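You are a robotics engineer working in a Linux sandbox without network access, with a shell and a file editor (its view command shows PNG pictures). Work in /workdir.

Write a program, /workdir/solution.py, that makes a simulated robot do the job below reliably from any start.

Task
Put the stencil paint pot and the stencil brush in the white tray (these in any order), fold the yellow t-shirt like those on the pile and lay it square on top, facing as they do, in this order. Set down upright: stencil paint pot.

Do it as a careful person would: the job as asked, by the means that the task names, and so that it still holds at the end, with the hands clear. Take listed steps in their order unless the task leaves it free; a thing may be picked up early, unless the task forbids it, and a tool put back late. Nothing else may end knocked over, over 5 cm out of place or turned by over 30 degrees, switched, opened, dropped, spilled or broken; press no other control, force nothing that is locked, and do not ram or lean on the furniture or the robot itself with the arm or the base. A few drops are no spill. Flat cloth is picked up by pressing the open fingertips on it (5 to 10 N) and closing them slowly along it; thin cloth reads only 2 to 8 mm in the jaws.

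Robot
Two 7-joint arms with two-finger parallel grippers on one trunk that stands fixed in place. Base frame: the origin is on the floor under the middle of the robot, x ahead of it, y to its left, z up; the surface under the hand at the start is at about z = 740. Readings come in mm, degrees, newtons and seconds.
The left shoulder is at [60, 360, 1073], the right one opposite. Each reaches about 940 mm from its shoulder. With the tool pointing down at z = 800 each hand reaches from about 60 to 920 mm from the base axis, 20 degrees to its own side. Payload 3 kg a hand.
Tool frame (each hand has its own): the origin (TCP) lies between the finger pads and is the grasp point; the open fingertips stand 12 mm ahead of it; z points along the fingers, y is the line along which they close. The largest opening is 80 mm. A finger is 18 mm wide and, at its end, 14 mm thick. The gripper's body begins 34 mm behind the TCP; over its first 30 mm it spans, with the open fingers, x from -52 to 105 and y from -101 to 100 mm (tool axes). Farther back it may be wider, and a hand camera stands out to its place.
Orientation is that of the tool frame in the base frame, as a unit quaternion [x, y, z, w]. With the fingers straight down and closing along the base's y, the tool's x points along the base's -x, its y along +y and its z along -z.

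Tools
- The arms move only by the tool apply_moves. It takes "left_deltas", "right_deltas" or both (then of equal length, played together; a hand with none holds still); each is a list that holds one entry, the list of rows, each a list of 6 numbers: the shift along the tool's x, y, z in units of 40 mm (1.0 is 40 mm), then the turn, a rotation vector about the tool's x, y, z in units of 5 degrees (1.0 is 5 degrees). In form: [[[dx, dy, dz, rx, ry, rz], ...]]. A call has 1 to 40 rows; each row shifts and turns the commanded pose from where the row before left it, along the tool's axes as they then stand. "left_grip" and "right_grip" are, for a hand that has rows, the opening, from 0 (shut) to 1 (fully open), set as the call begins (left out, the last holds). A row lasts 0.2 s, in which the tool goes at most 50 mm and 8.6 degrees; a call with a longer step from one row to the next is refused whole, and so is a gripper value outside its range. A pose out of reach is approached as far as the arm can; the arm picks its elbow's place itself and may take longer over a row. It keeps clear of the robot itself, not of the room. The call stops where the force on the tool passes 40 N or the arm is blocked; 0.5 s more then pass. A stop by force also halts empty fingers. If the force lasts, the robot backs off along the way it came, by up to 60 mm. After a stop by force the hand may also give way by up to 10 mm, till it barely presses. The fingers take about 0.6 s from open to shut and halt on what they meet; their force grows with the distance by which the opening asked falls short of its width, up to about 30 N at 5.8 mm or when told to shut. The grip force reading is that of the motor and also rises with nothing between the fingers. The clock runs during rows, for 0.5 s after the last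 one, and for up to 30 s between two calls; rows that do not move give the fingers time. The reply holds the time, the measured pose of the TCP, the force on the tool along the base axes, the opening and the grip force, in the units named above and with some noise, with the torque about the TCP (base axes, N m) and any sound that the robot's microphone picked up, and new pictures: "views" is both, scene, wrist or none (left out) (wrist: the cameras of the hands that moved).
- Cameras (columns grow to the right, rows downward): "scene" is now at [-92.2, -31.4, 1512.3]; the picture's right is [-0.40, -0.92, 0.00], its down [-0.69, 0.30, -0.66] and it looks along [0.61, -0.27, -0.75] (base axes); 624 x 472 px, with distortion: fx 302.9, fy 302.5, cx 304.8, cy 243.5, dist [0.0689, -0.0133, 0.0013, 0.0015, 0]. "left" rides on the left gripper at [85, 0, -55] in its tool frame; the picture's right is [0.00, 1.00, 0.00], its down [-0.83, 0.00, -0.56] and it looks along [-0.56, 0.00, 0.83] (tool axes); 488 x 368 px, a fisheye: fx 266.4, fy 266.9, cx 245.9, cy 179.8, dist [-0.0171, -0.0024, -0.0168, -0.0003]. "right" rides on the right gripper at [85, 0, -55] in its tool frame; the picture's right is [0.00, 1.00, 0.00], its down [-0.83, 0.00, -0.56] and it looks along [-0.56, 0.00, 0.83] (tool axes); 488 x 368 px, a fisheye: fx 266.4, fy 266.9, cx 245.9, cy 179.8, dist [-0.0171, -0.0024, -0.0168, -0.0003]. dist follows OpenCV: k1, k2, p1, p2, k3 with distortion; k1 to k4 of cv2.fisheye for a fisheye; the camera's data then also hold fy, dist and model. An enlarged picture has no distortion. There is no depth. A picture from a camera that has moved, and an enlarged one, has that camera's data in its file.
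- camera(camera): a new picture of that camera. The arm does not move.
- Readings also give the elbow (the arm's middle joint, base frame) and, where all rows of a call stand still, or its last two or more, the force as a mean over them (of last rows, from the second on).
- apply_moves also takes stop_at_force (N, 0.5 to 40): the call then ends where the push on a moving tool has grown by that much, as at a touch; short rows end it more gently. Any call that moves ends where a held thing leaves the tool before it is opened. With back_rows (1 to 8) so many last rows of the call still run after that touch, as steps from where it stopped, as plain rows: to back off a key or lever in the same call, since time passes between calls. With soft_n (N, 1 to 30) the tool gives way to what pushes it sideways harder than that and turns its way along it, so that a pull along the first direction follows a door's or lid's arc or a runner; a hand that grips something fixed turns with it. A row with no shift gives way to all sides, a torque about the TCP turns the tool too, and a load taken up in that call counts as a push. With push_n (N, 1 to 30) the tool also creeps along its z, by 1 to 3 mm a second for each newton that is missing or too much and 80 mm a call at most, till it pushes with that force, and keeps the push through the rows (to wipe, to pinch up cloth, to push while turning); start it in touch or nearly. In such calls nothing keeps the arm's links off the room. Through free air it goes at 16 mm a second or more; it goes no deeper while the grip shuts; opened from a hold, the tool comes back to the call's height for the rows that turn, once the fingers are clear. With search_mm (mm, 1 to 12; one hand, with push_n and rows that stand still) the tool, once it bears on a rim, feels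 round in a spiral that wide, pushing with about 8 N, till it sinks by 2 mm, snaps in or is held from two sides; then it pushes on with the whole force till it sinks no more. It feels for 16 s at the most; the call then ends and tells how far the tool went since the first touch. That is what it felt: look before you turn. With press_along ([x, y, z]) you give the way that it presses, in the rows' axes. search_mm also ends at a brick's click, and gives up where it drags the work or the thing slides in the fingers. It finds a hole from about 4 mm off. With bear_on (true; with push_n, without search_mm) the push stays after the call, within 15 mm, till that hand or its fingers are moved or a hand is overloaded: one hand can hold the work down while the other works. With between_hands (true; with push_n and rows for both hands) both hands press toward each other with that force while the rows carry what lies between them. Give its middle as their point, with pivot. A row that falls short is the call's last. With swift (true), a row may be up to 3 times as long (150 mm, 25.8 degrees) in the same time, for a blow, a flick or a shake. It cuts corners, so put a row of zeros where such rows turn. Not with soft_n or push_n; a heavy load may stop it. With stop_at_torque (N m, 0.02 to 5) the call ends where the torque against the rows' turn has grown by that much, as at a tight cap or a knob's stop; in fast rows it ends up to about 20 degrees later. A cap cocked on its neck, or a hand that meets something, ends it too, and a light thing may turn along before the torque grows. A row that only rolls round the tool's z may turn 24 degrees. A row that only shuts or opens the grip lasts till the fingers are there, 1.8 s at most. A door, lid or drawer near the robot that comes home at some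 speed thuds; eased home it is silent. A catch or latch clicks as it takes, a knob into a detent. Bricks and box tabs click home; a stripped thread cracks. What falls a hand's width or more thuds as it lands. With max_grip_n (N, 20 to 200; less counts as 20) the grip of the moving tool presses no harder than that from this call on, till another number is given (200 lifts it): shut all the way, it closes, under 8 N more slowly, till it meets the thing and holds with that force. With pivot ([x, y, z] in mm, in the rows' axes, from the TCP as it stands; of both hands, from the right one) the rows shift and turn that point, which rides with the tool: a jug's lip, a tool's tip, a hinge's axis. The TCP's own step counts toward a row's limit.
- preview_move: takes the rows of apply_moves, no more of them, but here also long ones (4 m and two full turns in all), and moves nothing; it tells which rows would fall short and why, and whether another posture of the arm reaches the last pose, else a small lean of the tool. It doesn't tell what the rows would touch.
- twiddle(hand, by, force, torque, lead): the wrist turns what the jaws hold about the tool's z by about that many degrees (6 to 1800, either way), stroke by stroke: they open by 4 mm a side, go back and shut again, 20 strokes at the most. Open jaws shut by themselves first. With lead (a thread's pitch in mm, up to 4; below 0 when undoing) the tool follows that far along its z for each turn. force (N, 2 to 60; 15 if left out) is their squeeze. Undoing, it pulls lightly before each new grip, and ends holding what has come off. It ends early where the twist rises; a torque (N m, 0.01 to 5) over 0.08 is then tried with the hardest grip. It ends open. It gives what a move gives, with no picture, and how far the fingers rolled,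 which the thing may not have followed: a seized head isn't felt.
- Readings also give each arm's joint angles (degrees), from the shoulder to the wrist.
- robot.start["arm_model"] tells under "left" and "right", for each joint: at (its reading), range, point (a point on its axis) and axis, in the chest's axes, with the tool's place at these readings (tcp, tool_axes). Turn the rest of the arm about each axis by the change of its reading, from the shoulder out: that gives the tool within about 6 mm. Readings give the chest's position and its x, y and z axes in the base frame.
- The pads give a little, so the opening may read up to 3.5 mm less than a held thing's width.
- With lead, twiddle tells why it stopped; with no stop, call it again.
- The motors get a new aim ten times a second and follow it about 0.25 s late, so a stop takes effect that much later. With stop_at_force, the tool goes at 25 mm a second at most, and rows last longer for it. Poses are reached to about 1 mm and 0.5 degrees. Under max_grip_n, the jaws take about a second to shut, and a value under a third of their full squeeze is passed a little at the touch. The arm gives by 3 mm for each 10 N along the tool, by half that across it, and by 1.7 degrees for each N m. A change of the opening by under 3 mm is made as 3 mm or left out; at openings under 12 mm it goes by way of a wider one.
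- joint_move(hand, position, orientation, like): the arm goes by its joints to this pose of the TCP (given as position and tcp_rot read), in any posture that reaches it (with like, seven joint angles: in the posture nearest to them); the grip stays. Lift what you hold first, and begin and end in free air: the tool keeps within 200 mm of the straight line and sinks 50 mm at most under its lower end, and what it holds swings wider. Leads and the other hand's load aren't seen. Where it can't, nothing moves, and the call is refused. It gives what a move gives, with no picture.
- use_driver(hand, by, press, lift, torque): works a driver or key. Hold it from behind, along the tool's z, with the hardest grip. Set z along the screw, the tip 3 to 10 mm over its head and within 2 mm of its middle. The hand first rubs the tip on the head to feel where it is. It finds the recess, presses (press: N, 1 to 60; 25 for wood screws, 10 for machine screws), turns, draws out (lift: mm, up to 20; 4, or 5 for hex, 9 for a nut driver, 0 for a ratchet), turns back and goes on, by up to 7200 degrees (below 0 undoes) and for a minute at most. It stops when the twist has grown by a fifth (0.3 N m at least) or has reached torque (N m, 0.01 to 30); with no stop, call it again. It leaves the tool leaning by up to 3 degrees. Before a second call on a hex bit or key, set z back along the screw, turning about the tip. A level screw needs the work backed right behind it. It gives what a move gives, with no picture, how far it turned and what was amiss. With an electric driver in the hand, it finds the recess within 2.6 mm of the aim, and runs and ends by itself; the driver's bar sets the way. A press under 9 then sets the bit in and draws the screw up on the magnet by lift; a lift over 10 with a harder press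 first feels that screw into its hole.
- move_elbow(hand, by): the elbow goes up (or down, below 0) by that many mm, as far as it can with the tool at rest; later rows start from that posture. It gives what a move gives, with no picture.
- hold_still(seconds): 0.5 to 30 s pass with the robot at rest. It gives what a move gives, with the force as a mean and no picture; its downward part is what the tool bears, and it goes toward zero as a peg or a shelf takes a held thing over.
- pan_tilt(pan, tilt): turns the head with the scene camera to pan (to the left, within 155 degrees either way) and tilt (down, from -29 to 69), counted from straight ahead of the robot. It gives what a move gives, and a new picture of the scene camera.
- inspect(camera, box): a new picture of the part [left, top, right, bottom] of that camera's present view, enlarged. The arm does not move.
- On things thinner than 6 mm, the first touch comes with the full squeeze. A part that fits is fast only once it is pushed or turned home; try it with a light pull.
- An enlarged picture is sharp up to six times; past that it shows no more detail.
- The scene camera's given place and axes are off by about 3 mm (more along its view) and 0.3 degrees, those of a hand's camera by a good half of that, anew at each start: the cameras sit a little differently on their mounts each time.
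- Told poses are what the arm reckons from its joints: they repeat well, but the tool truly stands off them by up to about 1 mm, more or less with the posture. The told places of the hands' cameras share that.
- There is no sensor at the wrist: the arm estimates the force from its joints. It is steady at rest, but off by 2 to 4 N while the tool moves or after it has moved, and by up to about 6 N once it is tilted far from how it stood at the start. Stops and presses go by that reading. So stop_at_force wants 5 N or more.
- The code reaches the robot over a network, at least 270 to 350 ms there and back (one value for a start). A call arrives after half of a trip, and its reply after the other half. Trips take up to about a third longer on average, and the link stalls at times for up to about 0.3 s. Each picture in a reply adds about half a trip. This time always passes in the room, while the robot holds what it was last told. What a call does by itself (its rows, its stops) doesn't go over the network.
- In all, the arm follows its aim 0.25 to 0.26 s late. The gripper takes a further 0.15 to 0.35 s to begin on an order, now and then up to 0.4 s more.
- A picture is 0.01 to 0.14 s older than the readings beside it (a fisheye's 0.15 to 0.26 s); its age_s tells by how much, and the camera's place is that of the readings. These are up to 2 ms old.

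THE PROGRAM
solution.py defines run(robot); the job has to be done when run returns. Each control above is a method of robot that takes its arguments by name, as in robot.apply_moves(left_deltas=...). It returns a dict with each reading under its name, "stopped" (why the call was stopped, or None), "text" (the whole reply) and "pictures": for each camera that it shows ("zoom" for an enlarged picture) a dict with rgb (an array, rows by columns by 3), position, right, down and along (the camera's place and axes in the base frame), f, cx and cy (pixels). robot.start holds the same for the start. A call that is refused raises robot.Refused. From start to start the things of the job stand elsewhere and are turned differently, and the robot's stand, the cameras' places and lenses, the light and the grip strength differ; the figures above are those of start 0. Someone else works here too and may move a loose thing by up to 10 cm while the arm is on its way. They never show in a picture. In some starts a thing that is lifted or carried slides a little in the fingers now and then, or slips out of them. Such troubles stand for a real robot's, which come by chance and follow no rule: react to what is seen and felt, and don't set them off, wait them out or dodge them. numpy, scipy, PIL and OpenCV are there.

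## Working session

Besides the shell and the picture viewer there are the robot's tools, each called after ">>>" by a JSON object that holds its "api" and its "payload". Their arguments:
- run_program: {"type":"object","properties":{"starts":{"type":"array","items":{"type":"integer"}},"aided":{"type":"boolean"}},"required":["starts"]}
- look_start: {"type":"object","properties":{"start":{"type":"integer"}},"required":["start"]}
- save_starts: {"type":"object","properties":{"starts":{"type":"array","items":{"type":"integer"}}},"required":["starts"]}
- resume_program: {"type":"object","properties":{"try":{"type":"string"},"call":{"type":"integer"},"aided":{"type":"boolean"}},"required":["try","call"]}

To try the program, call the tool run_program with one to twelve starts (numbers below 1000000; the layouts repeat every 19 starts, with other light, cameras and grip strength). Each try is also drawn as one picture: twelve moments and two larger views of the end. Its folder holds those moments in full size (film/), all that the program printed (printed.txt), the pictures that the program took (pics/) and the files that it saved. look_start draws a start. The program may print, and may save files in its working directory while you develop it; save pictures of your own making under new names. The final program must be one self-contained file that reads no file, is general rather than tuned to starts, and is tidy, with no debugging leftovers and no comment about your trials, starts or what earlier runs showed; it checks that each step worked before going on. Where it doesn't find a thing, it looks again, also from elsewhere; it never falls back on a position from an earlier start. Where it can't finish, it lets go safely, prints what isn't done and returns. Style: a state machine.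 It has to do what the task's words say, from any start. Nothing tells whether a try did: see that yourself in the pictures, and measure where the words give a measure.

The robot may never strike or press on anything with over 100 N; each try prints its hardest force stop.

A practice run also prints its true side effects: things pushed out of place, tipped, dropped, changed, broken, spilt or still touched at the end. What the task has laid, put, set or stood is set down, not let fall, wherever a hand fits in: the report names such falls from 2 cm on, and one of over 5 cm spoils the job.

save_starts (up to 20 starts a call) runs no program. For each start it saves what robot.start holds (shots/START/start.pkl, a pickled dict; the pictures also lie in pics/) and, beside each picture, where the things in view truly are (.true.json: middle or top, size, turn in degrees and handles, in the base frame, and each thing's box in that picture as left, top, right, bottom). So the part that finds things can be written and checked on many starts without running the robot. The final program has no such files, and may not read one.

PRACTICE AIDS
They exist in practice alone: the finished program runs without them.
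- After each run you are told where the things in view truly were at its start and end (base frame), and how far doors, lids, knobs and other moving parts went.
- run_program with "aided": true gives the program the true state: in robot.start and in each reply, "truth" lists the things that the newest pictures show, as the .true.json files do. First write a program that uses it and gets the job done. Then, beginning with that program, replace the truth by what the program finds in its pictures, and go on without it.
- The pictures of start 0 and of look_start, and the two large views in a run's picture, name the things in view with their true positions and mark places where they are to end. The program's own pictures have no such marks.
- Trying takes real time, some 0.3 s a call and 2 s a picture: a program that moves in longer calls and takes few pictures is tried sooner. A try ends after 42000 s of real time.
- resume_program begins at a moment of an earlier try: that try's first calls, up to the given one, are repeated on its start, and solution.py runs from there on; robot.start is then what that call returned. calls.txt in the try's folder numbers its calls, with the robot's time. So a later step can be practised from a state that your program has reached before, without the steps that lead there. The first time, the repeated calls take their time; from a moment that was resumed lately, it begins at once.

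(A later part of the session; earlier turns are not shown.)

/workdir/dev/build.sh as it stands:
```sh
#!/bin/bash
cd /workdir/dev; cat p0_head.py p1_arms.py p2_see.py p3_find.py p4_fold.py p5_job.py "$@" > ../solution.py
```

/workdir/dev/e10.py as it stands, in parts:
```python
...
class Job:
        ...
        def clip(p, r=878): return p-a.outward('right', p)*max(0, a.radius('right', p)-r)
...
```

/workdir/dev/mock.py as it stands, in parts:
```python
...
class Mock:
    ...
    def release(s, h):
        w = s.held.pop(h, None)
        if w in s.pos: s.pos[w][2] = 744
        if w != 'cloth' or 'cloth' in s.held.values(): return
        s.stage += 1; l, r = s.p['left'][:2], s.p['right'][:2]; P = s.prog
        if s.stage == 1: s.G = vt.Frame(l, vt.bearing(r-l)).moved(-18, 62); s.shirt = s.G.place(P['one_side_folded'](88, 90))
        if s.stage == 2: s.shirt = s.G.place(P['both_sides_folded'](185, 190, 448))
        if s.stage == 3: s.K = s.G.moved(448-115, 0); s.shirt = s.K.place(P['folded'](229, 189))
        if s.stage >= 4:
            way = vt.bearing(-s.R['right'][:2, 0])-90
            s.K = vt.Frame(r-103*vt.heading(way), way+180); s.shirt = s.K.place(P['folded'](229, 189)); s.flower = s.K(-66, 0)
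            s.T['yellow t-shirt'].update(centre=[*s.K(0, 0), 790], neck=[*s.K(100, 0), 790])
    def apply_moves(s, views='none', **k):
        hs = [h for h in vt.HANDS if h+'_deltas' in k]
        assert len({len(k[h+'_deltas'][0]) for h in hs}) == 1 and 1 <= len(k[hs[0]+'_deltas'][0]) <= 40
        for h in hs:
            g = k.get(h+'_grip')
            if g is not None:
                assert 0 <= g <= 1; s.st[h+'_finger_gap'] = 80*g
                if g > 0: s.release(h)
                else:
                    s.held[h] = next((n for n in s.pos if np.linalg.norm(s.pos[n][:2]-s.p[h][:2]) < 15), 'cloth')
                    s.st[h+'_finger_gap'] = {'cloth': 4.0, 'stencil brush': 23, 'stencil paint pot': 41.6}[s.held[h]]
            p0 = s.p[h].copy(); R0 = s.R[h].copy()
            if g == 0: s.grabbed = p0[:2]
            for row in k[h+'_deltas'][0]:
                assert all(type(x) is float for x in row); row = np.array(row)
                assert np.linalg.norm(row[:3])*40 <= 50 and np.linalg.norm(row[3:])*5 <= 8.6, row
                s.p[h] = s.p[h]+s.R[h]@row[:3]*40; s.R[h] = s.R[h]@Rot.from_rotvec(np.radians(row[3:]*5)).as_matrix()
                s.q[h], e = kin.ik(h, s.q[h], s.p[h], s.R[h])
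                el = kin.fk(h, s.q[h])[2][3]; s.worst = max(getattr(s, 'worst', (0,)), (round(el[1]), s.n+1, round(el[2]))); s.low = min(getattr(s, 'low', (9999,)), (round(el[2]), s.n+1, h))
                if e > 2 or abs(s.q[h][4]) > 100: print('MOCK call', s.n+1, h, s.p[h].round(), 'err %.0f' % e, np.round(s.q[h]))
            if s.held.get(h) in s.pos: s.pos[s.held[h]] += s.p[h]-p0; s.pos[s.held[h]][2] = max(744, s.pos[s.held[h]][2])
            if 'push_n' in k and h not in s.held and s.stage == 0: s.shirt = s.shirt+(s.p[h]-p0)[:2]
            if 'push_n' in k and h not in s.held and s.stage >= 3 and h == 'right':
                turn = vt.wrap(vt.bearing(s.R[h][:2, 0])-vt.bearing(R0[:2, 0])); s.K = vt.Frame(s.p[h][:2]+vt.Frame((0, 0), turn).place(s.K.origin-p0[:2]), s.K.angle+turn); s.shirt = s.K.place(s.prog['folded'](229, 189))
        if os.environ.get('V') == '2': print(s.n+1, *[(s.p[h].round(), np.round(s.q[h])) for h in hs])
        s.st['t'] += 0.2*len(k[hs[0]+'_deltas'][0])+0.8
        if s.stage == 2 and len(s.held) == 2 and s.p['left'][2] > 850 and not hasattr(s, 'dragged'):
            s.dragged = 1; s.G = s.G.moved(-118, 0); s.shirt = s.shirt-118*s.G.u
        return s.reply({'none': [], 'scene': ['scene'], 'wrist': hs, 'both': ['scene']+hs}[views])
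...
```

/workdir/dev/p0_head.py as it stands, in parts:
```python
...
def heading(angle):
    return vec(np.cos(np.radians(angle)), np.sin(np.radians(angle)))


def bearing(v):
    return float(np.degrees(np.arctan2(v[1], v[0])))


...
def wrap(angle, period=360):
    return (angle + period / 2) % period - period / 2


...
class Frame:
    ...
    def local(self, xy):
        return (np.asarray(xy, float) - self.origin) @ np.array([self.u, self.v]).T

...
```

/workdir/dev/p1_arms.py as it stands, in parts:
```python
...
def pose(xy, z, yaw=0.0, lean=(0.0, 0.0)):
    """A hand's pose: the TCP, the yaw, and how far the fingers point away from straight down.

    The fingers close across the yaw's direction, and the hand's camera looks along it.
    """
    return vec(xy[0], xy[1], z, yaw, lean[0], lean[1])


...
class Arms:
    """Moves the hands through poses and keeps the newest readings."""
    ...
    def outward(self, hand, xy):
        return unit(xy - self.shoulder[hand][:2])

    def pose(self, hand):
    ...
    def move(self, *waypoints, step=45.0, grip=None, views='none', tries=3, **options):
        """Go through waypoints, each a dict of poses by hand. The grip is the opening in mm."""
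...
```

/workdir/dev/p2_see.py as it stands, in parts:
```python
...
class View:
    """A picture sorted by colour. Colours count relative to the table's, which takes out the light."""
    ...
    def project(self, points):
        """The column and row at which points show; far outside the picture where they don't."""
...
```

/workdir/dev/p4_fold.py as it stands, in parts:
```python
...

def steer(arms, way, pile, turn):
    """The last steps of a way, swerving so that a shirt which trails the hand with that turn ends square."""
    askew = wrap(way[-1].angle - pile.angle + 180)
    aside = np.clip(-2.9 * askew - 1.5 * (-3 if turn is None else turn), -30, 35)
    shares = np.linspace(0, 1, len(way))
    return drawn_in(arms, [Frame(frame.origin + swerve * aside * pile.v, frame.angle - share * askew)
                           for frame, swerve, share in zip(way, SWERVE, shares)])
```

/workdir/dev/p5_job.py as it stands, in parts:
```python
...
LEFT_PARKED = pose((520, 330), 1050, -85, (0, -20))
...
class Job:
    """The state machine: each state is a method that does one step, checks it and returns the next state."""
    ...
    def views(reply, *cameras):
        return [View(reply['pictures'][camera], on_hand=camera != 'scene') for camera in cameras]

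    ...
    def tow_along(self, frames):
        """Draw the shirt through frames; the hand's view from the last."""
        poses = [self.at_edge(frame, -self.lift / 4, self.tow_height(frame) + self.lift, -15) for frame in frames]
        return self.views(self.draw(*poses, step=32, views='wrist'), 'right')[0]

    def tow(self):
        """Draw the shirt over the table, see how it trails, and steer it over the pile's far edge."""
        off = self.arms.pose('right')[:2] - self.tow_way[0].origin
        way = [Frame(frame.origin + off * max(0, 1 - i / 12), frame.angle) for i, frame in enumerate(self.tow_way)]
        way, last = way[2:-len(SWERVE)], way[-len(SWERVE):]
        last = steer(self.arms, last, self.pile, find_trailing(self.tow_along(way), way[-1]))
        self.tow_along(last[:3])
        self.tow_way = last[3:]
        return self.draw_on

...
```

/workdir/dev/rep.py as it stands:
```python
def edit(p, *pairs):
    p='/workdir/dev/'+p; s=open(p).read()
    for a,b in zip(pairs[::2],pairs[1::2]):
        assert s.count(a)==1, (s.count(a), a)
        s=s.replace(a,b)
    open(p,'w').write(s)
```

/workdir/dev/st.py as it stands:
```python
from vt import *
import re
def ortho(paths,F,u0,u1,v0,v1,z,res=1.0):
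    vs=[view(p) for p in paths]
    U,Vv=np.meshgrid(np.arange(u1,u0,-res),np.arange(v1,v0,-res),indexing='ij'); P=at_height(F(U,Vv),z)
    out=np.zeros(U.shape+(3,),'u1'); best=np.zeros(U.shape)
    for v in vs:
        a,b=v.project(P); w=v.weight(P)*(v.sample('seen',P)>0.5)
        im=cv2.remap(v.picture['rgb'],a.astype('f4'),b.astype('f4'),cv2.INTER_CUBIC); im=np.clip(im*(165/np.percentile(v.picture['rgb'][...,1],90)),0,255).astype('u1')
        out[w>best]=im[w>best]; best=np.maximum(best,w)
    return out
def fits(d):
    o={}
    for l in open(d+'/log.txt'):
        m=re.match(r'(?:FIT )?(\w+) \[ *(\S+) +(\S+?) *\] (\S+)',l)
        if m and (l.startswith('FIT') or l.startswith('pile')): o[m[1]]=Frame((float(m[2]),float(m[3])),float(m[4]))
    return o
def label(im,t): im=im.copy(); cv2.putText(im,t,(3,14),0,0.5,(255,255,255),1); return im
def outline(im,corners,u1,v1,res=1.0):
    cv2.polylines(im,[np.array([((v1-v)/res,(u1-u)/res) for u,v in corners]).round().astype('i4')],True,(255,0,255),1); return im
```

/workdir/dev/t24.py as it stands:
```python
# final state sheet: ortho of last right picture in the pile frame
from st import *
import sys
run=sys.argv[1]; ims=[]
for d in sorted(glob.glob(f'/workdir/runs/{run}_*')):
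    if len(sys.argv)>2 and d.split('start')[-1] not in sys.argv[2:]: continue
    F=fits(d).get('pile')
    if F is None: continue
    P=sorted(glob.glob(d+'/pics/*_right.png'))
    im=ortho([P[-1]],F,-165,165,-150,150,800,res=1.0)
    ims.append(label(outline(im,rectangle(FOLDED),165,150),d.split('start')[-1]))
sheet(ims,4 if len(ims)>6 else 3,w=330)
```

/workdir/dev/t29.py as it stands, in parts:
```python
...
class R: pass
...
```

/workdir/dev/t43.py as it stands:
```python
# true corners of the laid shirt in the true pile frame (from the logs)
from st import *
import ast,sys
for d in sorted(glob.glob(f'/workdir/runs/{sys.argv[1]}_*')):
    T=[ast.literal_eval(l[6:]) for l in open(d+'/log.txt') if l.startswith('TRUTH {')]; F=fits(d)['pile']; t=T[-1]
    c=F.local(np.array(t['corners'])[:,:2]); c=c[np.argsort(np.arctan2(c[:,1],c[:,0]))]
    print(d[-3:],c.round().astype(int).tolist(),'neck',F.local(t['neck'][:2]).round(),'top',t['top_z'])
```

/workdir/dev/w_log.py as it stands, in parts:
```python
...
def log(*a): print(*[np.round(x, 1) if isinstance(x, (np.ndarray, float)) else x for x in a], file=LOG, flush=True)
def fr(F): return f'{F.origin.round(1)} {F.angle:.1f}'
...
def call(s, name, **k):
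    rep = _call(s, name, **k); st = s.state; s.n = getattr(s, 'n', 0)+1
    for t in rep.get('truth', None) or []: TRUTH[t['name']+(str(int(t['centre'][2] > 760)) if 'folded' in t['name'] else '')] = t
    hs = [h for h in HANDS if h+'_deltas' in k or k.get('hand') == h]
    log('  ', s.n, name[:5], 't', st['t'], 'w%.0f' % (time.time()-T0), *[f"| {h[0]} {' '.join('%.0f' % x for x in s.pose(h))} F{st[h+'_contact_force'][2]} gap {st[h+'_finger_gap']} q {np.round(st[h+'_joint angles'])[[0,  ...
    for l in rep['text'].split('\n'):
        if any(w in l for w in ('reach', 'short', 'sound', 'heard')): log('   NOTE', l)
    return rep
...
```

```bash
cd /workdir/dev; cp p5_job.py old/p5_030.py; cp p4_fold.py old/p4_030.py; cp p3_find.py old/p3_030.py; python3 - <<'E'
from rep import edit
edit('p4_fold.py',
'''def steer(arms, way, pile, turn):
    """The last steps of a way, swerving so that a shirt which trails the hand with that turn ends square."""
    askew = wrap(way[-1].angle - pile.angle + 180)
    aside = np.clip(-2.9 * askew - 1.5 * (-3 if turn is None else turn), -30, 35)
''',
'''def steer(arms, hand, turn, way, pile):
    """The last steps of a way, swerving so that a shirt which trails the hand with that turn ends square."""
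    slant, askew = (wrap(frame.angle - pile.angle + 180) for frame in (hand, way[-1]))
    turn = 5 - 0.4 * slant if turn is None else turn
    drift = 42 + 2.2 * turn + 0.62 * slant + 1.5 * pile.local(hand.origin)[1]      # of the collar, with no swerve
    aside = np.clip(-1.1 * drift, -70, 35)
''')
edit('p5_job.py',
'''        last = steer(self.arms, last, self.pile, find_trailing(self.tow_along(way), way[-1]))
''',
'''        turn = find_trailing(self.tow_along(way), way[-1])
        if turn is None:        # the held cloth hides its other end from the right hand's camera
            turn = find_trailing(self.look_across(way[-1](-150, 0)), way[-1])
        last = steer(self.arms, way[-1], turn, last, self.pile)
''',
'''    def tow(self):
''',
'''    def look_across(self, xy):
        """The left hand's view of a place that lies beyond its reach."""
        arms, way = self.arms, self.arms.outward('left', xy)
        near = pose(arms.shoulder['left'][:2] + 780 * way, 1200, bearing(way), 20 * way)
        view, = self.views(arms.move(dict(left=near), views='wrist'), 'left')
        arms.move(dict(left=LEFT_PARKED))
        return view

    def tow(self):
''')
E
cat > x6.py <<'E'
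def neck(s, tag):
    t = TRUTH['yellow t-shirt']; p = s.arms.pose('right')
    log('NECK', tag, 'hand', s.pile.local(p[:2]), p[2], wrap(p[3]-90-s.pile.angle+90)-90, 'centre', s.pile.local(t['centre'][:2]), 'neck', s.pile.local(t['neck'][:2]), t['neck'][2], 'top', t['top_z'], 'pile', *[s.pile.local(x['centre'][:2]) for n, x in TRUTH.items() if 'folded' in n])
_along = Job.tow_along
def x_along(s, frames):
    v = _along(s, frames); s.nn = getattr(s, 'nn', 0)+1; neck(s, s.nn); return v
Job.tow_along = x_along
_trailing = find_trailing
def find_trailing(view, hand):
    x = _trailing(view, hand); log('TRAIL', x, 'hand', fr(hand)); find_trailing.n += 1
    return None if find_trailing.n == 1 else x
find_trailing.n = 0
_move = Arms.move
def x_move(s, *w, **k):
    r = _move(s, *w, **k)
    if list(w[0]) == ['left'] and w[0]['left'][2] == 1200:
        v = View(r['pictures']['left'], True); c, q = v.project(np.array([TRUTH['yellow t-shirt']['neck']], float))
        c, q = int(np.clip(c[0], 70, 410)), int(np.clip(q[0], 55, 310)); s.call('inspect', camera='left', box=[c-68, q-51, c+68, q+51])
    return r
Arms.move = x_move
_steer = steer
def steer(arms, hand, turn, way, pile):
    true = wrap(bearing(np.array(TRUTH['yellow t-shirt']['neck'][:2])-hand.origin)-hand.angle-180)
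    w = _steer(arms, hand, true, way, pile); log('STEER turn', true, 'askew', wrap(way[-1].angle - pile.angle + 180), 'aside', (w[2].origin-way[2].origin) @ pile.v, 'seen', turn); return w
_slide = pile_slide
def pile_slide(v, p): x = _slide(v, p); log('SLID', x); return x
_collar = find_collar
def find_collar(*a): x = _collar(*a); log('COLLAR', *x); return x
def HOOK(s, name, nxt):
    if name == 'turn_over': neck(s, 'roll')
    if name == 'lay_down': log('pile', fr(s.pile))
    if name == 'check_pile': neck(s, 'end')
    return nxt
E
sed -i "s/            s.T\['yellow t-shirt'\].update(centre=\[\*s.K(0, 0), 790\], neck=\[\*s.K(100, 0), 790\])/&/" mock.py
python3 - <<'E'
from rep import edit
edit('mock.py', "        s.st['t'] += 0.2*len(", """        if s.stage == 3 and 'right' in s.held:
            way = vt.bearing(-s.R['right'][:2, 0])-90; s.T['yellow t-shirt']['neck'] = [*(s.p['right'][:2]-175*vt.heading(way-float(os.environ.get('TURN', 15)))), 742]
        s.st['t'] += 0.2*len(""")
E
./build.sh w_log.py x6.py; ./mk.sh 231 234 227 228 | tail -20; grep -a -h 'STEER\|TRAIL' /tmp/mock/x_start{231,234,227,228}/log.txt; grep -a -A14 'STATE tow' /tmp/mock/x_start231/log.txt | cut -c1-150
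```

```text
Stopping: the t-shirt does not lie square on the pile
Not done: lay the t-shirt square on the pile
start 231 calls 105 t 219 elbow y (359, 65, 1399) z (1077, 82, 'right')
Stopping: the t-shirt does not lie square on the pile
Not done: lay the t-shirt square on the pile
start 234 calls 107 t 221 elbow y (406, 65, 1396) z (1077, 84, 'right')
Stopping: the t-shirt does not lie square on the pile
Not done: lay the t-shirt square on the pile
start 227 calls 107 t 216 elbow y (430, 66, 1392) z (1100, 84, 'right')
Stopping: the t-shirt does not lie square on the pile
Not done: lay the t-shirt square on the pile
start 228 calls 104 t 215 elbow y (390, 63, 1398) z (1078, 80, 'right')
TRAIL None hand [ 851.9 -739.4] -107.8
TRAIL None hand [ 851.9 -739.4] -107.8
STEER turn -18.4 askew 9.9 aside -49.2 seen None
TRAIL None hand [ 818.4 -802.2] -112.6
TRAIL None hand [ 818.4 -802.2] -112.6
STEER turn -18.4 askew 7.2 aside -35.9 seen None
TRAIL None hand [ 675.8 -556.4] -140.2
TRAIL None hand [ 675.8 -556.4] -140.2
STEER turn -15.0 askew 1.6 aside 17.3 seen None
TRAIL None hand [ 646.5 -868.5] -160.9
TRAIL None hand [ 646.5 -868.5] -160.9
STEER turn -15.0 askew 1.7 aside 17.1 seen None
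STATE tow
   82 apply t 179.0 w6 | r 852 -740 847 -18 34 0 F0.0 gap 4.0 q [-27  71   0  27  34] el [-507 1098]  right
NECK 1 hand [71.2 -0.4] 847.0 -106.0 centre [-116.1  417.4] neck [170.1 144.1] 742 top 749.0 pile [ 0.3 -0.1] [10.2  1.2]
TRAIL None hand [ 851.9 -739.4] -107.8
   83 apply t 182.8 w6 | l 574 -227 1200 -49 13 -15 F0.0 gap 16.0 q [ 32  35  27 -18  69] el [ 199 1289]  left
   84 inspe t 182.8 w6 
   85 apply t 186.2 w6 | l 520 330 1050 -85 0 -20 F0.0 gap 16.0 q [-11 -13   8  25  60] el [ 351 1399] 
TRAIL None hand [ 851.9 -739.4] -107.8
STEER turn -18.4 askew 9.9 aside -49.2 seen None
   86 apply t 188.4 w7 | r 808 -820 847 -34 34 -3 F0.0 gap 4.0 q [-32  71  -2  30  34] el [-535 1098]  right
NECK 2 hand [ 29.7 -82.5] 847.0 -121.7 centre [-116.1  417.4] neck [166.4  26.8] 742 top 749.0 pile [ 0.3 -0.1] [10.2  1.2]
STATE draw_on
   87 apply t 190.2 w7 | r 787 -814 847 -47 25 1 F0.0 gap 4.0 q [-31  69  -7  29  45] el [-534 1110]  right
NECK 3 hand [  8.3 -76.9] 847.0 -135.2 centre [-116.1  417.4] neck [164.3   2.5] 742 top 749.0 pile [ 0.3 -0.1] [10.2  1.2]
SLID 0.0
```

>>> {"api": "run_program", "payload": {"starts": [231,250,269,288,307,234,253,272,291,227,228,221], "aided": true}}

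```text
start 231: the program ran to its end; ended at 269 s after 104 calls; force stops 0; side effects: none; picture: runs/031_start231/film.png
truly, at the start (base frame, mm): stencil paint pot middle [471.0, 50.0, 766.0], turned -8.0 degrees; white tray inside top [819.0, 114.0, 744.0], turned -71.0 degrees; stencil brush middle [609.0, 90.0, 782.0], turned -15.0 degrees; yellow t-shirt middle [678.0, -316.0, 742.0], its own corners (two of the hem, then the upper outer ends) [[430.0, -176.0, 742.0], [466.0, -507.0, 742.0], [820.0, -554.0, 743.0], [764.0, -53.0, 743.0]], the middle of its top edge [880.0, -294.0, 742.0], 100% lying open; white tray middle [819.0, 114.0, 760.0], turned -71.0 degrees
truly, at the end (base frame, mm): stencil paint pot middle [801.0, 97.0, 770.0], turned 5.0 degrees; white tray inside top [819.0, 114.0, 744.0], turned -71.0 degrees; stencil brush middle [817.0, 156.0, 786.0], turned -22.0 degrees; yellow t-shirt middle [760.0, -738.0, 793.0], its own corners (two of the hem, then the upper outer ends) [[860.0, -716.0, 785.0], [849.0, -781.0, 792.0], [782.0, -700.0, 790.0], [800.0, -801.0, 804.0]], the middle of its top edge [878.0, -747.0, 783.0], 28% lying open; folded yellow t-shirt middle [781.0, -737.0, 771.0], turned -93.0 degrees; folded yellow t-shirt middle [791.0, -736.0, 750.0], turned -95.0 degrees
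Done.

start 250: the program ran to its end; ended at 257 s after 103 calls; force stops 0; side effects: none; picture: runs/031_start250/film.png
truly, at the start (base frame, mm): stencil paint pot middle [471.0, 50.0, 766.0], turned -8.0 degrees; white tray inside top [819.0, 114.0, 744.0], turned -71.0 degrees; stencil brush middle [609.0, 90.0, 782.0], turned -15.0 degrees; yellow t-shirt middle [678.0, -316.0, 742.0], its own corners (two of the hem, then the upper outer ends) [[430.0, -176.0, 742.0], [466.0, -507.0, 742.0], [820.0, -555.0, 743.0], [764.0, -53.0, 743.0]], the middle of its top edge [880.0, -294.0, 742.0], 100% lying open; white tray middle [819.0, 114.0, 760.0], turned -71.0 degrees
truly, at the end (base frame, mm): stencil paint pot middle [801.0, 105.0, 770.0], turned -4.0 degrees; white tray inside top [819.0, 114.0, 744.0], turned -71.0 degrees; stencil brush middle [815.0, 157.0, 786.0], turned -22.0 degrees; yellow t-shirt middle [765.0, -734.0, 793.0], its own corners (two of the hem, then the upper outer ends) [[856.0, -708.0, 784.0], [861.0, -771.0, 788.0], [786.0, -691.0, 791.0], [806.0, -797.0, 809.0]], the middle of its top edge [886.0, -736.0, 783.0], 28% lying open; folded yellow t-shirt middle [780.0, -737.0, 771.0], turned -93.0 degrees; folded yellow t-shirt middle [791.0, -736.0, 750.0], turned -95.0 degrees
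Done.

start 269: the program ran to its end; ended at 267 s after 103 calls; force stops 0; side effects: none; picture: runs/031_start269/film.png
truly, at the start (base frame, mm): stencil paint pot middle [471.0, 50.0, 766.0], turned -8.0 degrees; white tray inside top [819.0, 114.0, 744.0], turned -71.0 degrees; stencil brush middle [609.0, 90.0, 782.0], turned -15.0 degrees; yellow t-shirt middle [678.0, -316.0, 742.0], its own corners (two of the hem, then the upper outer ends) [[430.0, -176.0, 742.0], [466.0, -507.0, 742.0], [820.0, -555.0, 743.0], [764.0, -53.0, 743.0]], the middle of its top edge [880.0, -294.0, 742.0], 100% lying open; white tray middle [819.0, 114.0, 760.0], turned -71.0 degrees
truly, at the end (base frame, mm): stencil paint pot middle [802.0, 99.0, 770.0], turned -3.0 degrees; white tray inside top [819.0, 114.0, 744.0], turned -71.0 degrees; stencil brush middle [816.0, 157.0, 786.0], turned -21.0 degrees; yellow t-shirt middle [775.0, -730.0, 792.0], its own corners (two of the hem, then the upper outer ends) [[870.0, -687.0, 785.0], [864.0, -775.0, 790.0], [794.0, -693.0, 789.0], [816.0, -793.0, 797.0]], the middle of its top edge [893.0, -734.0, 783.0], 29% lying open; folded yellow t-shirt middle [780.0, -737.0, 771.0], turned -93.0 degrees; folded yellow t-shirt middle [791.0, -736.0, 750.0], turned -95.0 degrees
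Done.

start 288: the program ran to its end; ended at 271 s after 103 calls; force stops 0; side effects: none; picture: runs/031_start288/film.png
truly, at the start (base frame, mm): stencil paint pot middle [471.0, 50.0, 766.0], turned -8.0 degrees; white tray inside top [819.0, 114.0, 744.0], turned -71.0 degrees; stencil brush middle [609.0, 90.0, 782.0], turned -15.0 degrees; yellow t-shirt middle [678.0, -316.0, 742.0], its own corners (two of the hem, then the upper outer ends) [[430.0, -176.0, 742.0], [466.0, -507.0, 742.0], [820.0, -554.0, 743.0], [764.0, -53.0, 743.0]], the middle of its top edge [880.0, -294.0, 742.0], 100% lying open; white tray middle [819.0, 114.0, 760.0], turned -71.0 degrees
truly, at the end (base frame, mm): stencil paint pot middle [800.0, 97.0, 770.0], turned -3.0 degrees; white tray inside top [819.0, 114.0, 744.0], turned -71.0 degrees; stencil brush middle [819.0, 158.0, 786.0], turned -21.0 degrees; yellow t-shirt middle [774.0, -731.0, 793.0], its own corners (two of the hem, then the upper outer ends) [[866.0, -699.0, 784.0], [864.0, -774.0, 786.0], [793.0, -664.0, 791.0], [816.0, -799.0, 797.0]], the middle of its top edge [896.0, -739.0, 781.0], 27% lying open; folded yellow t-shirt middle [781.0, -737.0, 771.0], turned -92.0 degrees; folded yellow t-shirt middle [791.0, -736.0, 750.0], turned -95.0 degrees
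Done.

start 307: the program ran to its end; ended at 271 s after 103 calls; force stops 0; side effects: none; picture: runs/031_start307/film.png
truly, at the start (base frame, mm): stencil paint pot middle [471.0, 50.0, 766.0], turned -8.0 degrees; white tray inside top [819.0, 114.0, 744.0], turned -71.0 degrees; stencil brush middle [609.0, 90.0, 782.0], turned -15.0 degrees; yellow t-shirt middle [678.0, -316.0, 742.0], its own corners (two of the hem, then the upper outer ends) [[430.0, -176.0, 742.0], [466.0, -507.0, 742.0], [820.0, -554.0, 743.0], [764.0, -53.0, 743.0]], the middle of its top edge [880.0, -294.0, 742.0], 100% lying open
truly, at the end (base frame, mm): stencil paint pot middle [801.0, 96.0, 770.0], turned -3.0 degrees; white tray inside top [819.0, 114.0, 744.0], turned -71.0 degrees; stencil brush middle [821.0, 155.0, 786.0], turned -22.0 degrees; yellow t-shirt middle [778.0, -733.0, 793.0], its own corners (two of the hem, then the upper outer ends) [[872.0, -697.0, 786.0], [873.0, -794.0, 790.0], [797.0, -702.0, 790.0], [820.0, -797.0, 799.0]], the middle of its top edge [896.0, -739.0, 781.0], 28% lying open; folded yellow t-shirt middle [781.0, -737.0, 771.0], turned -93.0 degrees; folded yellow t-shirt middle [791.0, -736.0, 750.0], turned -95.0 degrees
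Done.

start 234: the program ran to its end; ended at 272 s after 103 calls; force stops 0; side effects: none; picture: runs/031_start234/film.png
truly, at the start (base frame, mm): stencil paint pot middle [473.0, 173.0, 766.0], turned -66.0 degrees; white tray inside top [731.0, 85.0, 744.0], turned -172.0 degrees; stencil brush middle [592.0, 1.0, 782.0], turned 94.0 degrees; yellow t-shirt middle [687.0, -309.0, 742.0], its own corners (two of the hem, then the upper outer ends) [[444.0, -161.0, 742.0], [469.0, -493.0, 742.0], [821.0, -552.0, 743.0], [783.0, -49.0, 743.0]], the middle of its top edge [890.0, -294.0, 742.0], 100% lying open; white tray middle [731.0, 85.0, 760.0], turned -172.0 degrees
truly, at the end (base frame, mm): stencil paint pot middle [723.0, 59.0, 770.0], turned -65.0 degrees; white tray inside top [731.0, 85.0, 744.0], turned -172.0 degrees; stencil brush middle [767.0, 121.0, 786.0], turned 90.0 degrees; yellow t-shirt middle [721.0, -766.0, 793.0], its own corners (two of the hem, then the upper outer ends) [[821.0, -746.0, 785.0], [796.0, -833.0, 789.0], [762.0, -723.0, 792.0], [747.0, -838.0, 801.0]], the middle of its top edge [839.0, -793.0, 783.0], 28% lying open; folded yellow t-shirt middle [729.0, -769.0, 771.0], turned -103.0 degrees; folded yellow t-shirt middle [739.0, -770.0, 750.0], turned -106.0 degrees; white tray middle [731.0, 85.0, 760.0], turned -172.0 degrees
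Done.

start 253: the program ran to its end; ended at 264 s after 102 calls; force stops 0; side effects: none; picture: runs/031_start253/film.png
truly, at the start (base frame, mm): stencil paint pot middle [473.0, 173.0, 766.0], turned -66.0 degrees; white tray inside top [731.0, 85.0, 744.0], turned -172.0 degrees; stencil brush middle [592.0, 1.0, 782.0], turned 94.0 degrees; yellow t-shirt middle [687.0, -309.0, 742.0], its own corners (two of the hem, then the upper outer ends) [[444.0, -161.0, 742.0], [469.0, -493.0, 742.0], [821.0, -552.0, 743.0], [783.0, -49.0, 743.0]], the middle of its top edge [890.0, -294.0, 742.0], 100% lying open; white tray middle [731.0, 85.0, 760.0], turned -172.0 degrees
truly, at the end (base frame, mm): stencil paint pot middle [722.0, 59.0, 770.0], turned -64.0 degrees; white tray inside top [731.0, 85.0, 744.0], turned -172.0 degrees; stencil brush middle [765.0, 121.0, 786.0], turned 91.0 degrees; yellow t-shirt middle [723.0, -764.0, 793.0], its own corners (two of the hem, then the upper outer ends) [[833.0, -734.0, 783.0], [800.0, -815.0, 787.0], [752.0, -709.0, 794.0], [750.0, -835.0, 798.0]], the middle of its top edge [840.0, -794.0, 777.0], 28% lying open; folded yellow t-shirt middle [722.0, -771.0, 771.0], turned -107.0 degrees; folded yellow t-shirt middle [738.0, -770.0, 750.0], turned -106.0 degrees; white tray middle [731.0, 85.0, 760.0], turned -172.0 degrees
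Done.

start 272: the program ran to its end; ended at 322 s after 123 calls; force stops 0; side effects: none; picture: runs/031_start272/film.png
truly, at the start (base frame, mm): stencil paint pot middle [473.0, 173.0, 766.0], turned -66.0 degrees; white tray inside top [731.0, 84.0, 744.0], turned -172.0 degrees; stencil brush middle [592.0, 1.0, 782.0], turned 94.0 degrees; yellow t-shirt middle [687.0, -310.0, 742.0], its own corners (two of the hem, then the upper outer ends) [[444.0, -161.0, 742.0], [469.0, -493.0, 742.0], [820.0, -553.0, 743.0], [783.0, -49.0, 743.0]], the middle of its top edge [889.0, -294.0, 742.0], 100% lying open; white tray middle [731.0, 84.0, 760.0], turned -172.0 degrees
truly, at the end (base frame, mm): stencil paint pot middle [722.0, 58.0, 770.0], turned -62.0 degrees; white tray inside top [731.0, 84.0, 744.0], turned -172.0 degrees; stencil brush middle [762.0, 111.0, 756.0], turned -38.0 degrees; yellow t-shirt middle [723.0, -767.0, 792.0], its own corners (two of the hem, then the upper outer ends) [[813.0, -755.0, 784.0], [794.0, -830.0, 791.0], [758.0, -749.0, 788.0], [755.0, -838.0, 797.0]], the middle of its top edge [846.0, -790.0, 779.0], 30% lying open; folded yellow t-shirt middle [729.0, -769.0, 771.0], turned -103.0 degrees; folded yellow t-shirt middle [739.0, -770.0, 750.0], turned -106.0 degrees; white tray middle [731.0, 84.0, 760.0], turned -172.0 degrees
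Setback: the stencil paint pot slipped from the fingers
Setback: the stencil brush slipped from the fingers
Done.

start 291: the program ran to its end; ended at 365 s after 145 calls; force stops 0; side effects: none; picture: runs/031_start291/film.png
truly, at the start (base frame, mm): stencil paint pot middle [473.0, 173.0, 766.0], turned -66.0 degrees; white tray inside top [731.0, 85.0, 744.0], turned -172.0 degrees; stencil brush middle [592.0, 1.0, 782.0], turned 94.0 degrees; yellow t-shirt middle [687.0, -309.0, 742.0], its own corners (two of the hem, then the upper outer ends) [[444.0, -161.0, 742.0], [469.0, -493.0, 742.0], [821.0, -552.0, 743.0], [783.0, -49.0, 743.0]], the middle of its top edge [890.0, -294.0, 742.0], 100% lying open; white tray middle [731.0, 85.0, 760.0], turned -172.0 degrees
truly, at the end (base frame, mm): stencil paint pot middle [723.0, 60.0, 770.0], turned 149.0 degrees; white tray inside top [731.0, 85.0, 744.0], turned -172.0 degrees; stencil brush middle [766.0, 122.0, 786.0], turned 83.0 degrees; yellow t-shirt middle [721.0, -766.0, 793.0], its own corners (two of the hem, then the upper outer ends) [[816.0, -754.0, 788.0], [802.0, -831.0, 790.0], [753.0, -730.0, 795.0], [742.0, -834.0, 802.0]], the middle of its top edge [835.0, -800.0, 783.0], 29% lying open; folded yellow t-shirt middle [729.0, -769.0, 771.0], turned -103.0 degrees; folded yellow t-shirt middle [739.0, -770.0, 750.0], turned -106.0 degrees; white tray middle [731.0, 85.0, 760.0], turned -172.0 degrees
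Setback: the stencil paint pot slipped from the fingers
Setback: the stencil paint pot slipped from the fingers
Setback: the stencil brush slipped from the fingers
Done.

start 227: the program ran to its end; ended at 269 s after 104 calls; force stops 0; side effects: none; picture: runs/031_start227/film.png
truly, at the start (base frame, mm): stencil paint pot middle [571.0, 301.0, 766.0], turned -41.0 degrees; white tray inside top [774.0, 204.0, 744.0], turned -103.0 degrees; stencil brush middle [494.0, 77.0, 782.0], turned 169.0 degrees; yellow t-shirt middle [689.0, -230.0, 742.0], its own corners (two of the hem, then the upper outer ends) [[460.0, -61.0, 742.0], [456.0, -394.0, 742.0], [801.0, -484.0, 743.0], [807.0, 21.0, 743.0]], the middle of its top edge [892.0, -233.0, 742.0], 100% lying open; white tray middle [774.0, 204.0, 760.0], turned -103.0 degrees
truly, at the end (base frame, mm): stencil paint pot middle [768.0, 168.0, 770.0], turned -48.0 degrees; white tray inside top [774.0, 204.0, 744.0], turned -103.0 degrees; stencil brush middle [755.0, 251.0, 786.0], turned 175.0 degrees; yellow t-shirt middle [566.0, -523.0, 793.0], its own corners (two of the hem, then the upper outer ends) [[667.0, -505.0, 787.0], [660.0, -566.0, 793.0], [590.0, -495.0, 791.0], [602.0, -588.0, 798.0]], the middle of its top edge [680.0, -528.0, 783.0], 28% lying open; folded yellow t-shirt middle [583.0, -522.0, 771.0], turned -91.0 degrees; folded yellow t-shirt middle [593.0, -520.0, 750.0], turned -93.0 degrees; white tray middle [774.0, 204.0, 760.0], turned -103.0 degrees
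Done.

start 228: the program ran to its end; ended at 268 s after 101 calls; force stops 0; side effects: none; picture: runs/031_start228/film.png
truly, at the start (base frame, mm): stencil paint pot middle [577.0, 28.0, 766.0], turned 112.0 degrees; white tray inside top [755.0, 34.0, 744.0], turned -117.0 degrees; stencil brush middle [429.0, -153.0, 782.0], turned -145.0 degrees; yellow t-shirt middle [660.0, -396.0, 742.0], its own corners (two of the hem, then the upper outer ends) [[423.0, -236.0, 742.0], [433.0, -569.0, 742.0], [781.0, -645.0, 743.0], [767.0, -140.0, 743.0]], the middle of its top edge [862.0, -390.0, 742.0], 100% lying open; white tray middle [755.0, 34.0, 760.0], turned -117.0 degrees
truly, at the end (base frame, mm): stencil paint pot middle [744.0, 4.0, 770.0], turned 105.0 degrees; white tray inside top [755.0, 34.0, 744.0], turned -117.0 degrees; stencil brush middle [748.0, 83.0, 786.0], turned -146.0 degrees; yellow t-shirt middle [562.0, -797.0, 793.0], its own corners (two of the hem, then the upper outer ends) [[659.0, -806.0, 791.0], [641.0, -851.0, 789.0], [594.0, -770.0, 792.0], [581.0, -869.0, 803.0]], the middle of its top edge [680.0, -830.0, 783.0], 28% lying open; folded yellow t-shirt middle [571.0, -803.0, 771.0], turned -112.0 degrees; folded yellow t-shirt middle [581.0, -799.0, 750.0], turned -115.0 degrees
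Done.

start 221: the program ran to its end; ended at 263 s after 103 calls; force stops 0; side effects: none; picture: runs/031_start221/film.png
truly, at the start (base frame, mm): stencil paint pot middle [455.0, 145.0, 766.0], turned 61.0 degrees; white tray inside top [719.0, 193.0, 744.0], turned -69.0 degrees; stencil brush middle [702.0, 20.0, 782.0], turned -135.0 degrees; yellow t-shirt middle [748.0, -288.0, 742.0], its own corners (two of the hem, then the upper outer ends) [[503.0, -142.0, 742.0], [531.0, -474.0, 742.0], [884.0, -530.0, 743.0], [841.0, -27.0, 743.0]], the middle of its top edge [950.0, -272.0, 742.0], 100% lying open; white tray middle [719.0, 193.0, 760.0], turned -69.0 degrees
truly, at the end (base frame, mm): stencil paint pot middle [731.0, 163.0, 770.0], turned 61.0 degrees; white tray inside top [719.0, 193.0, 744.0], turned -69.0 degrees; stencil brush middle [732.0, 241.0, 786.0], turned -137.0 degrees; yellow t-shirt middle [700.0, -671.0, 793.0], its own corners (two of the hem, then the upper outer ends) [[790.0, -616.0, 785.0], [802.0, -685.0, 792.0], [718.0, -643.0, 789.0], [753.0, -720.0, 799.0]], the middle of its top edge [811.0, -638.0, 783.0], 29% lying open; folded yellow t-shirt middle [707.0, -666.0, 771.0], turned -77.0 degrees; folded yellow t-shirt middle [718.0, -654.0, 750.0], turned -79.0 degrees; white tray middle [719.0, 193.0, 760.0], turned -69.0 degrees
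Done.
```

```bash
cd /workdir/dev; rm -f /tmp/m.png; python3 t24.py 031; python3 t43.py 031; cd ..; for d in runs/031_*; do echo ${d#runs/} $(grep -a '^SLID' $d/log.txt | cut -d' ' -f2 | tr '\n' ' ') '|' $(grep -a '^TRAIL' $d/log.txt | cut -d' ' -f2 | tr '\n' ' ') $(grep -a '^STEER' $d/log.txt | cut -c6-) '|' $(grep -a '^COLLAR' $d/log.txt | tail -1); done
```

```text
221 [[-106, -93], [101, -70], [90, 95], [-103, 95]] neck [106.   5.] top 816.0
227 [[-98, -90], [85, -82], [89, 83], [-106, 96]] neck [96. -6.] top 814.0
228 [[-96, -92], [101, -79], [95, 93], [-111, 89]] neck [109.  13.] top 811.0
231 [[-123, -88], [101, -64], [81, 86], [-112, 91]] neck [96. -8.] top 815.0
234 [[-94, -79], [105, -89], [98, 90], [-104, 89]] neck [111.   0.] top 815.0
250 [[-112, -93], [115, -50], [84, 91], [-118, 89]] neck [103.   4.] top 814.0
253 [[-106, -90], [109, -83], [102, 84], [-98, 88]] neck [112.  -4.] top 815.0
269 [[-104, -87], [110, -76], [97, 94], [-110, 91]] neck [111.   5.] top 810.0
272 [[-113, -85], [98, -97], [98, 94], [-109, 95]] neck [116.   5.] top 810.0
288 [[-91, -79], [116, -71], [99, 87], [-104, 85]] neck [113.  -2.] top 815.0
291 [[-109, -90], [101, -97], [98, 82], [-107, 88]] neck [109. -10.] top 810.0
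307 [[-92, -85], [86, -89], [95, 91], [-109, 94]] neck [109.   2.] top 818.0
031_start221 1.0 1.0 1.0 1.0 1.0 1.0 | -13.0 -11.5 turn -15.8 askew 1.6 aside 19.1 seen -11.5 | COLLAR [99. 12.5] 0.7
031_start227 -4.0 -4.0 -3.0 -3.0 -2.0 -2.0 | -8.5 -7.0 turn -9.8 askew 1.6 aside 4.6 seen -7.0 | COLLAR [93. 6.5] 0.7
031_start228 -3.5 -3.0 -3.0 -2.0 -2.0 -1.0 | -13.0 -16.0 turn -14.3 askew 1.9 aside 7.3 seen -16.0 | COLLAR [106.5 14. ] 0.5
031_start231 0.0 0.0 0.0 0.0 0.0 -1.0 | None -28.0 turn -31.6 askew 10.3 aside -20.3 seen -28.0 | COLLAR [90. 2.] 0.7
031_start234 0.0 1.0 2.0 2.0 1.0 1.0 | None -20.5 turn -24.5 askew 7.4 aside -21.7 seen -20.5 | COLLAR [108. -7.] 0.5
031_start250 0.0 0.0 0.0 0.0 1.0 0.0 | None -22.0 turn -24.7 askew 10.5 aside -37.1 seen -22.0 | COLLAR [94.5 9.5] 0.7
031_start253 0.0 1.5 1.0 1.0 1.0 1.0 | None -26.5 turn -29.1 askew 7.4 aside -10.6 seen -26.5 | COLLAR [112.5 6.5] 0.5
031_start269 0.0 0.0 0.0 0.0 0.0 0.0 | None -22.0 turn -22.2 askew 10.2 aside -42.2 seen -22.0 | COLLAR [109.5 15.5] 0.6
031_start272 0.0 0.0 0.0 0.0 1.0 1.0 | None -25.0 turn -28.3 askew 7.7 aside -13.7 seen -25.0 | COLLAR [108. 8.] 0.6
031_start288 0.0 -2.0 -1.0 -1.0 -1.0 -1.0 | None -25.0 turn -26.1 askew 10.3 aside -33.1 seen -25.0 | COLLAR [112.5 -4. ] 0.6
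031_start291 0.0 -1.0 -1.0 -1.0 -1.0 -1.0 | None -23.5 turn -26.6 askew 7.3 aside -16.5 seen -23.5 | COLLAR [109.5 0.5] 0.5
031_start307 0.0 0.0 0.0 1.0 2.0 2.0 | None -20.5 turn -23.5 askew 11.2 aside -40.5 seen -20.5 | COLLAR [106.5 9.5] 0.6
```

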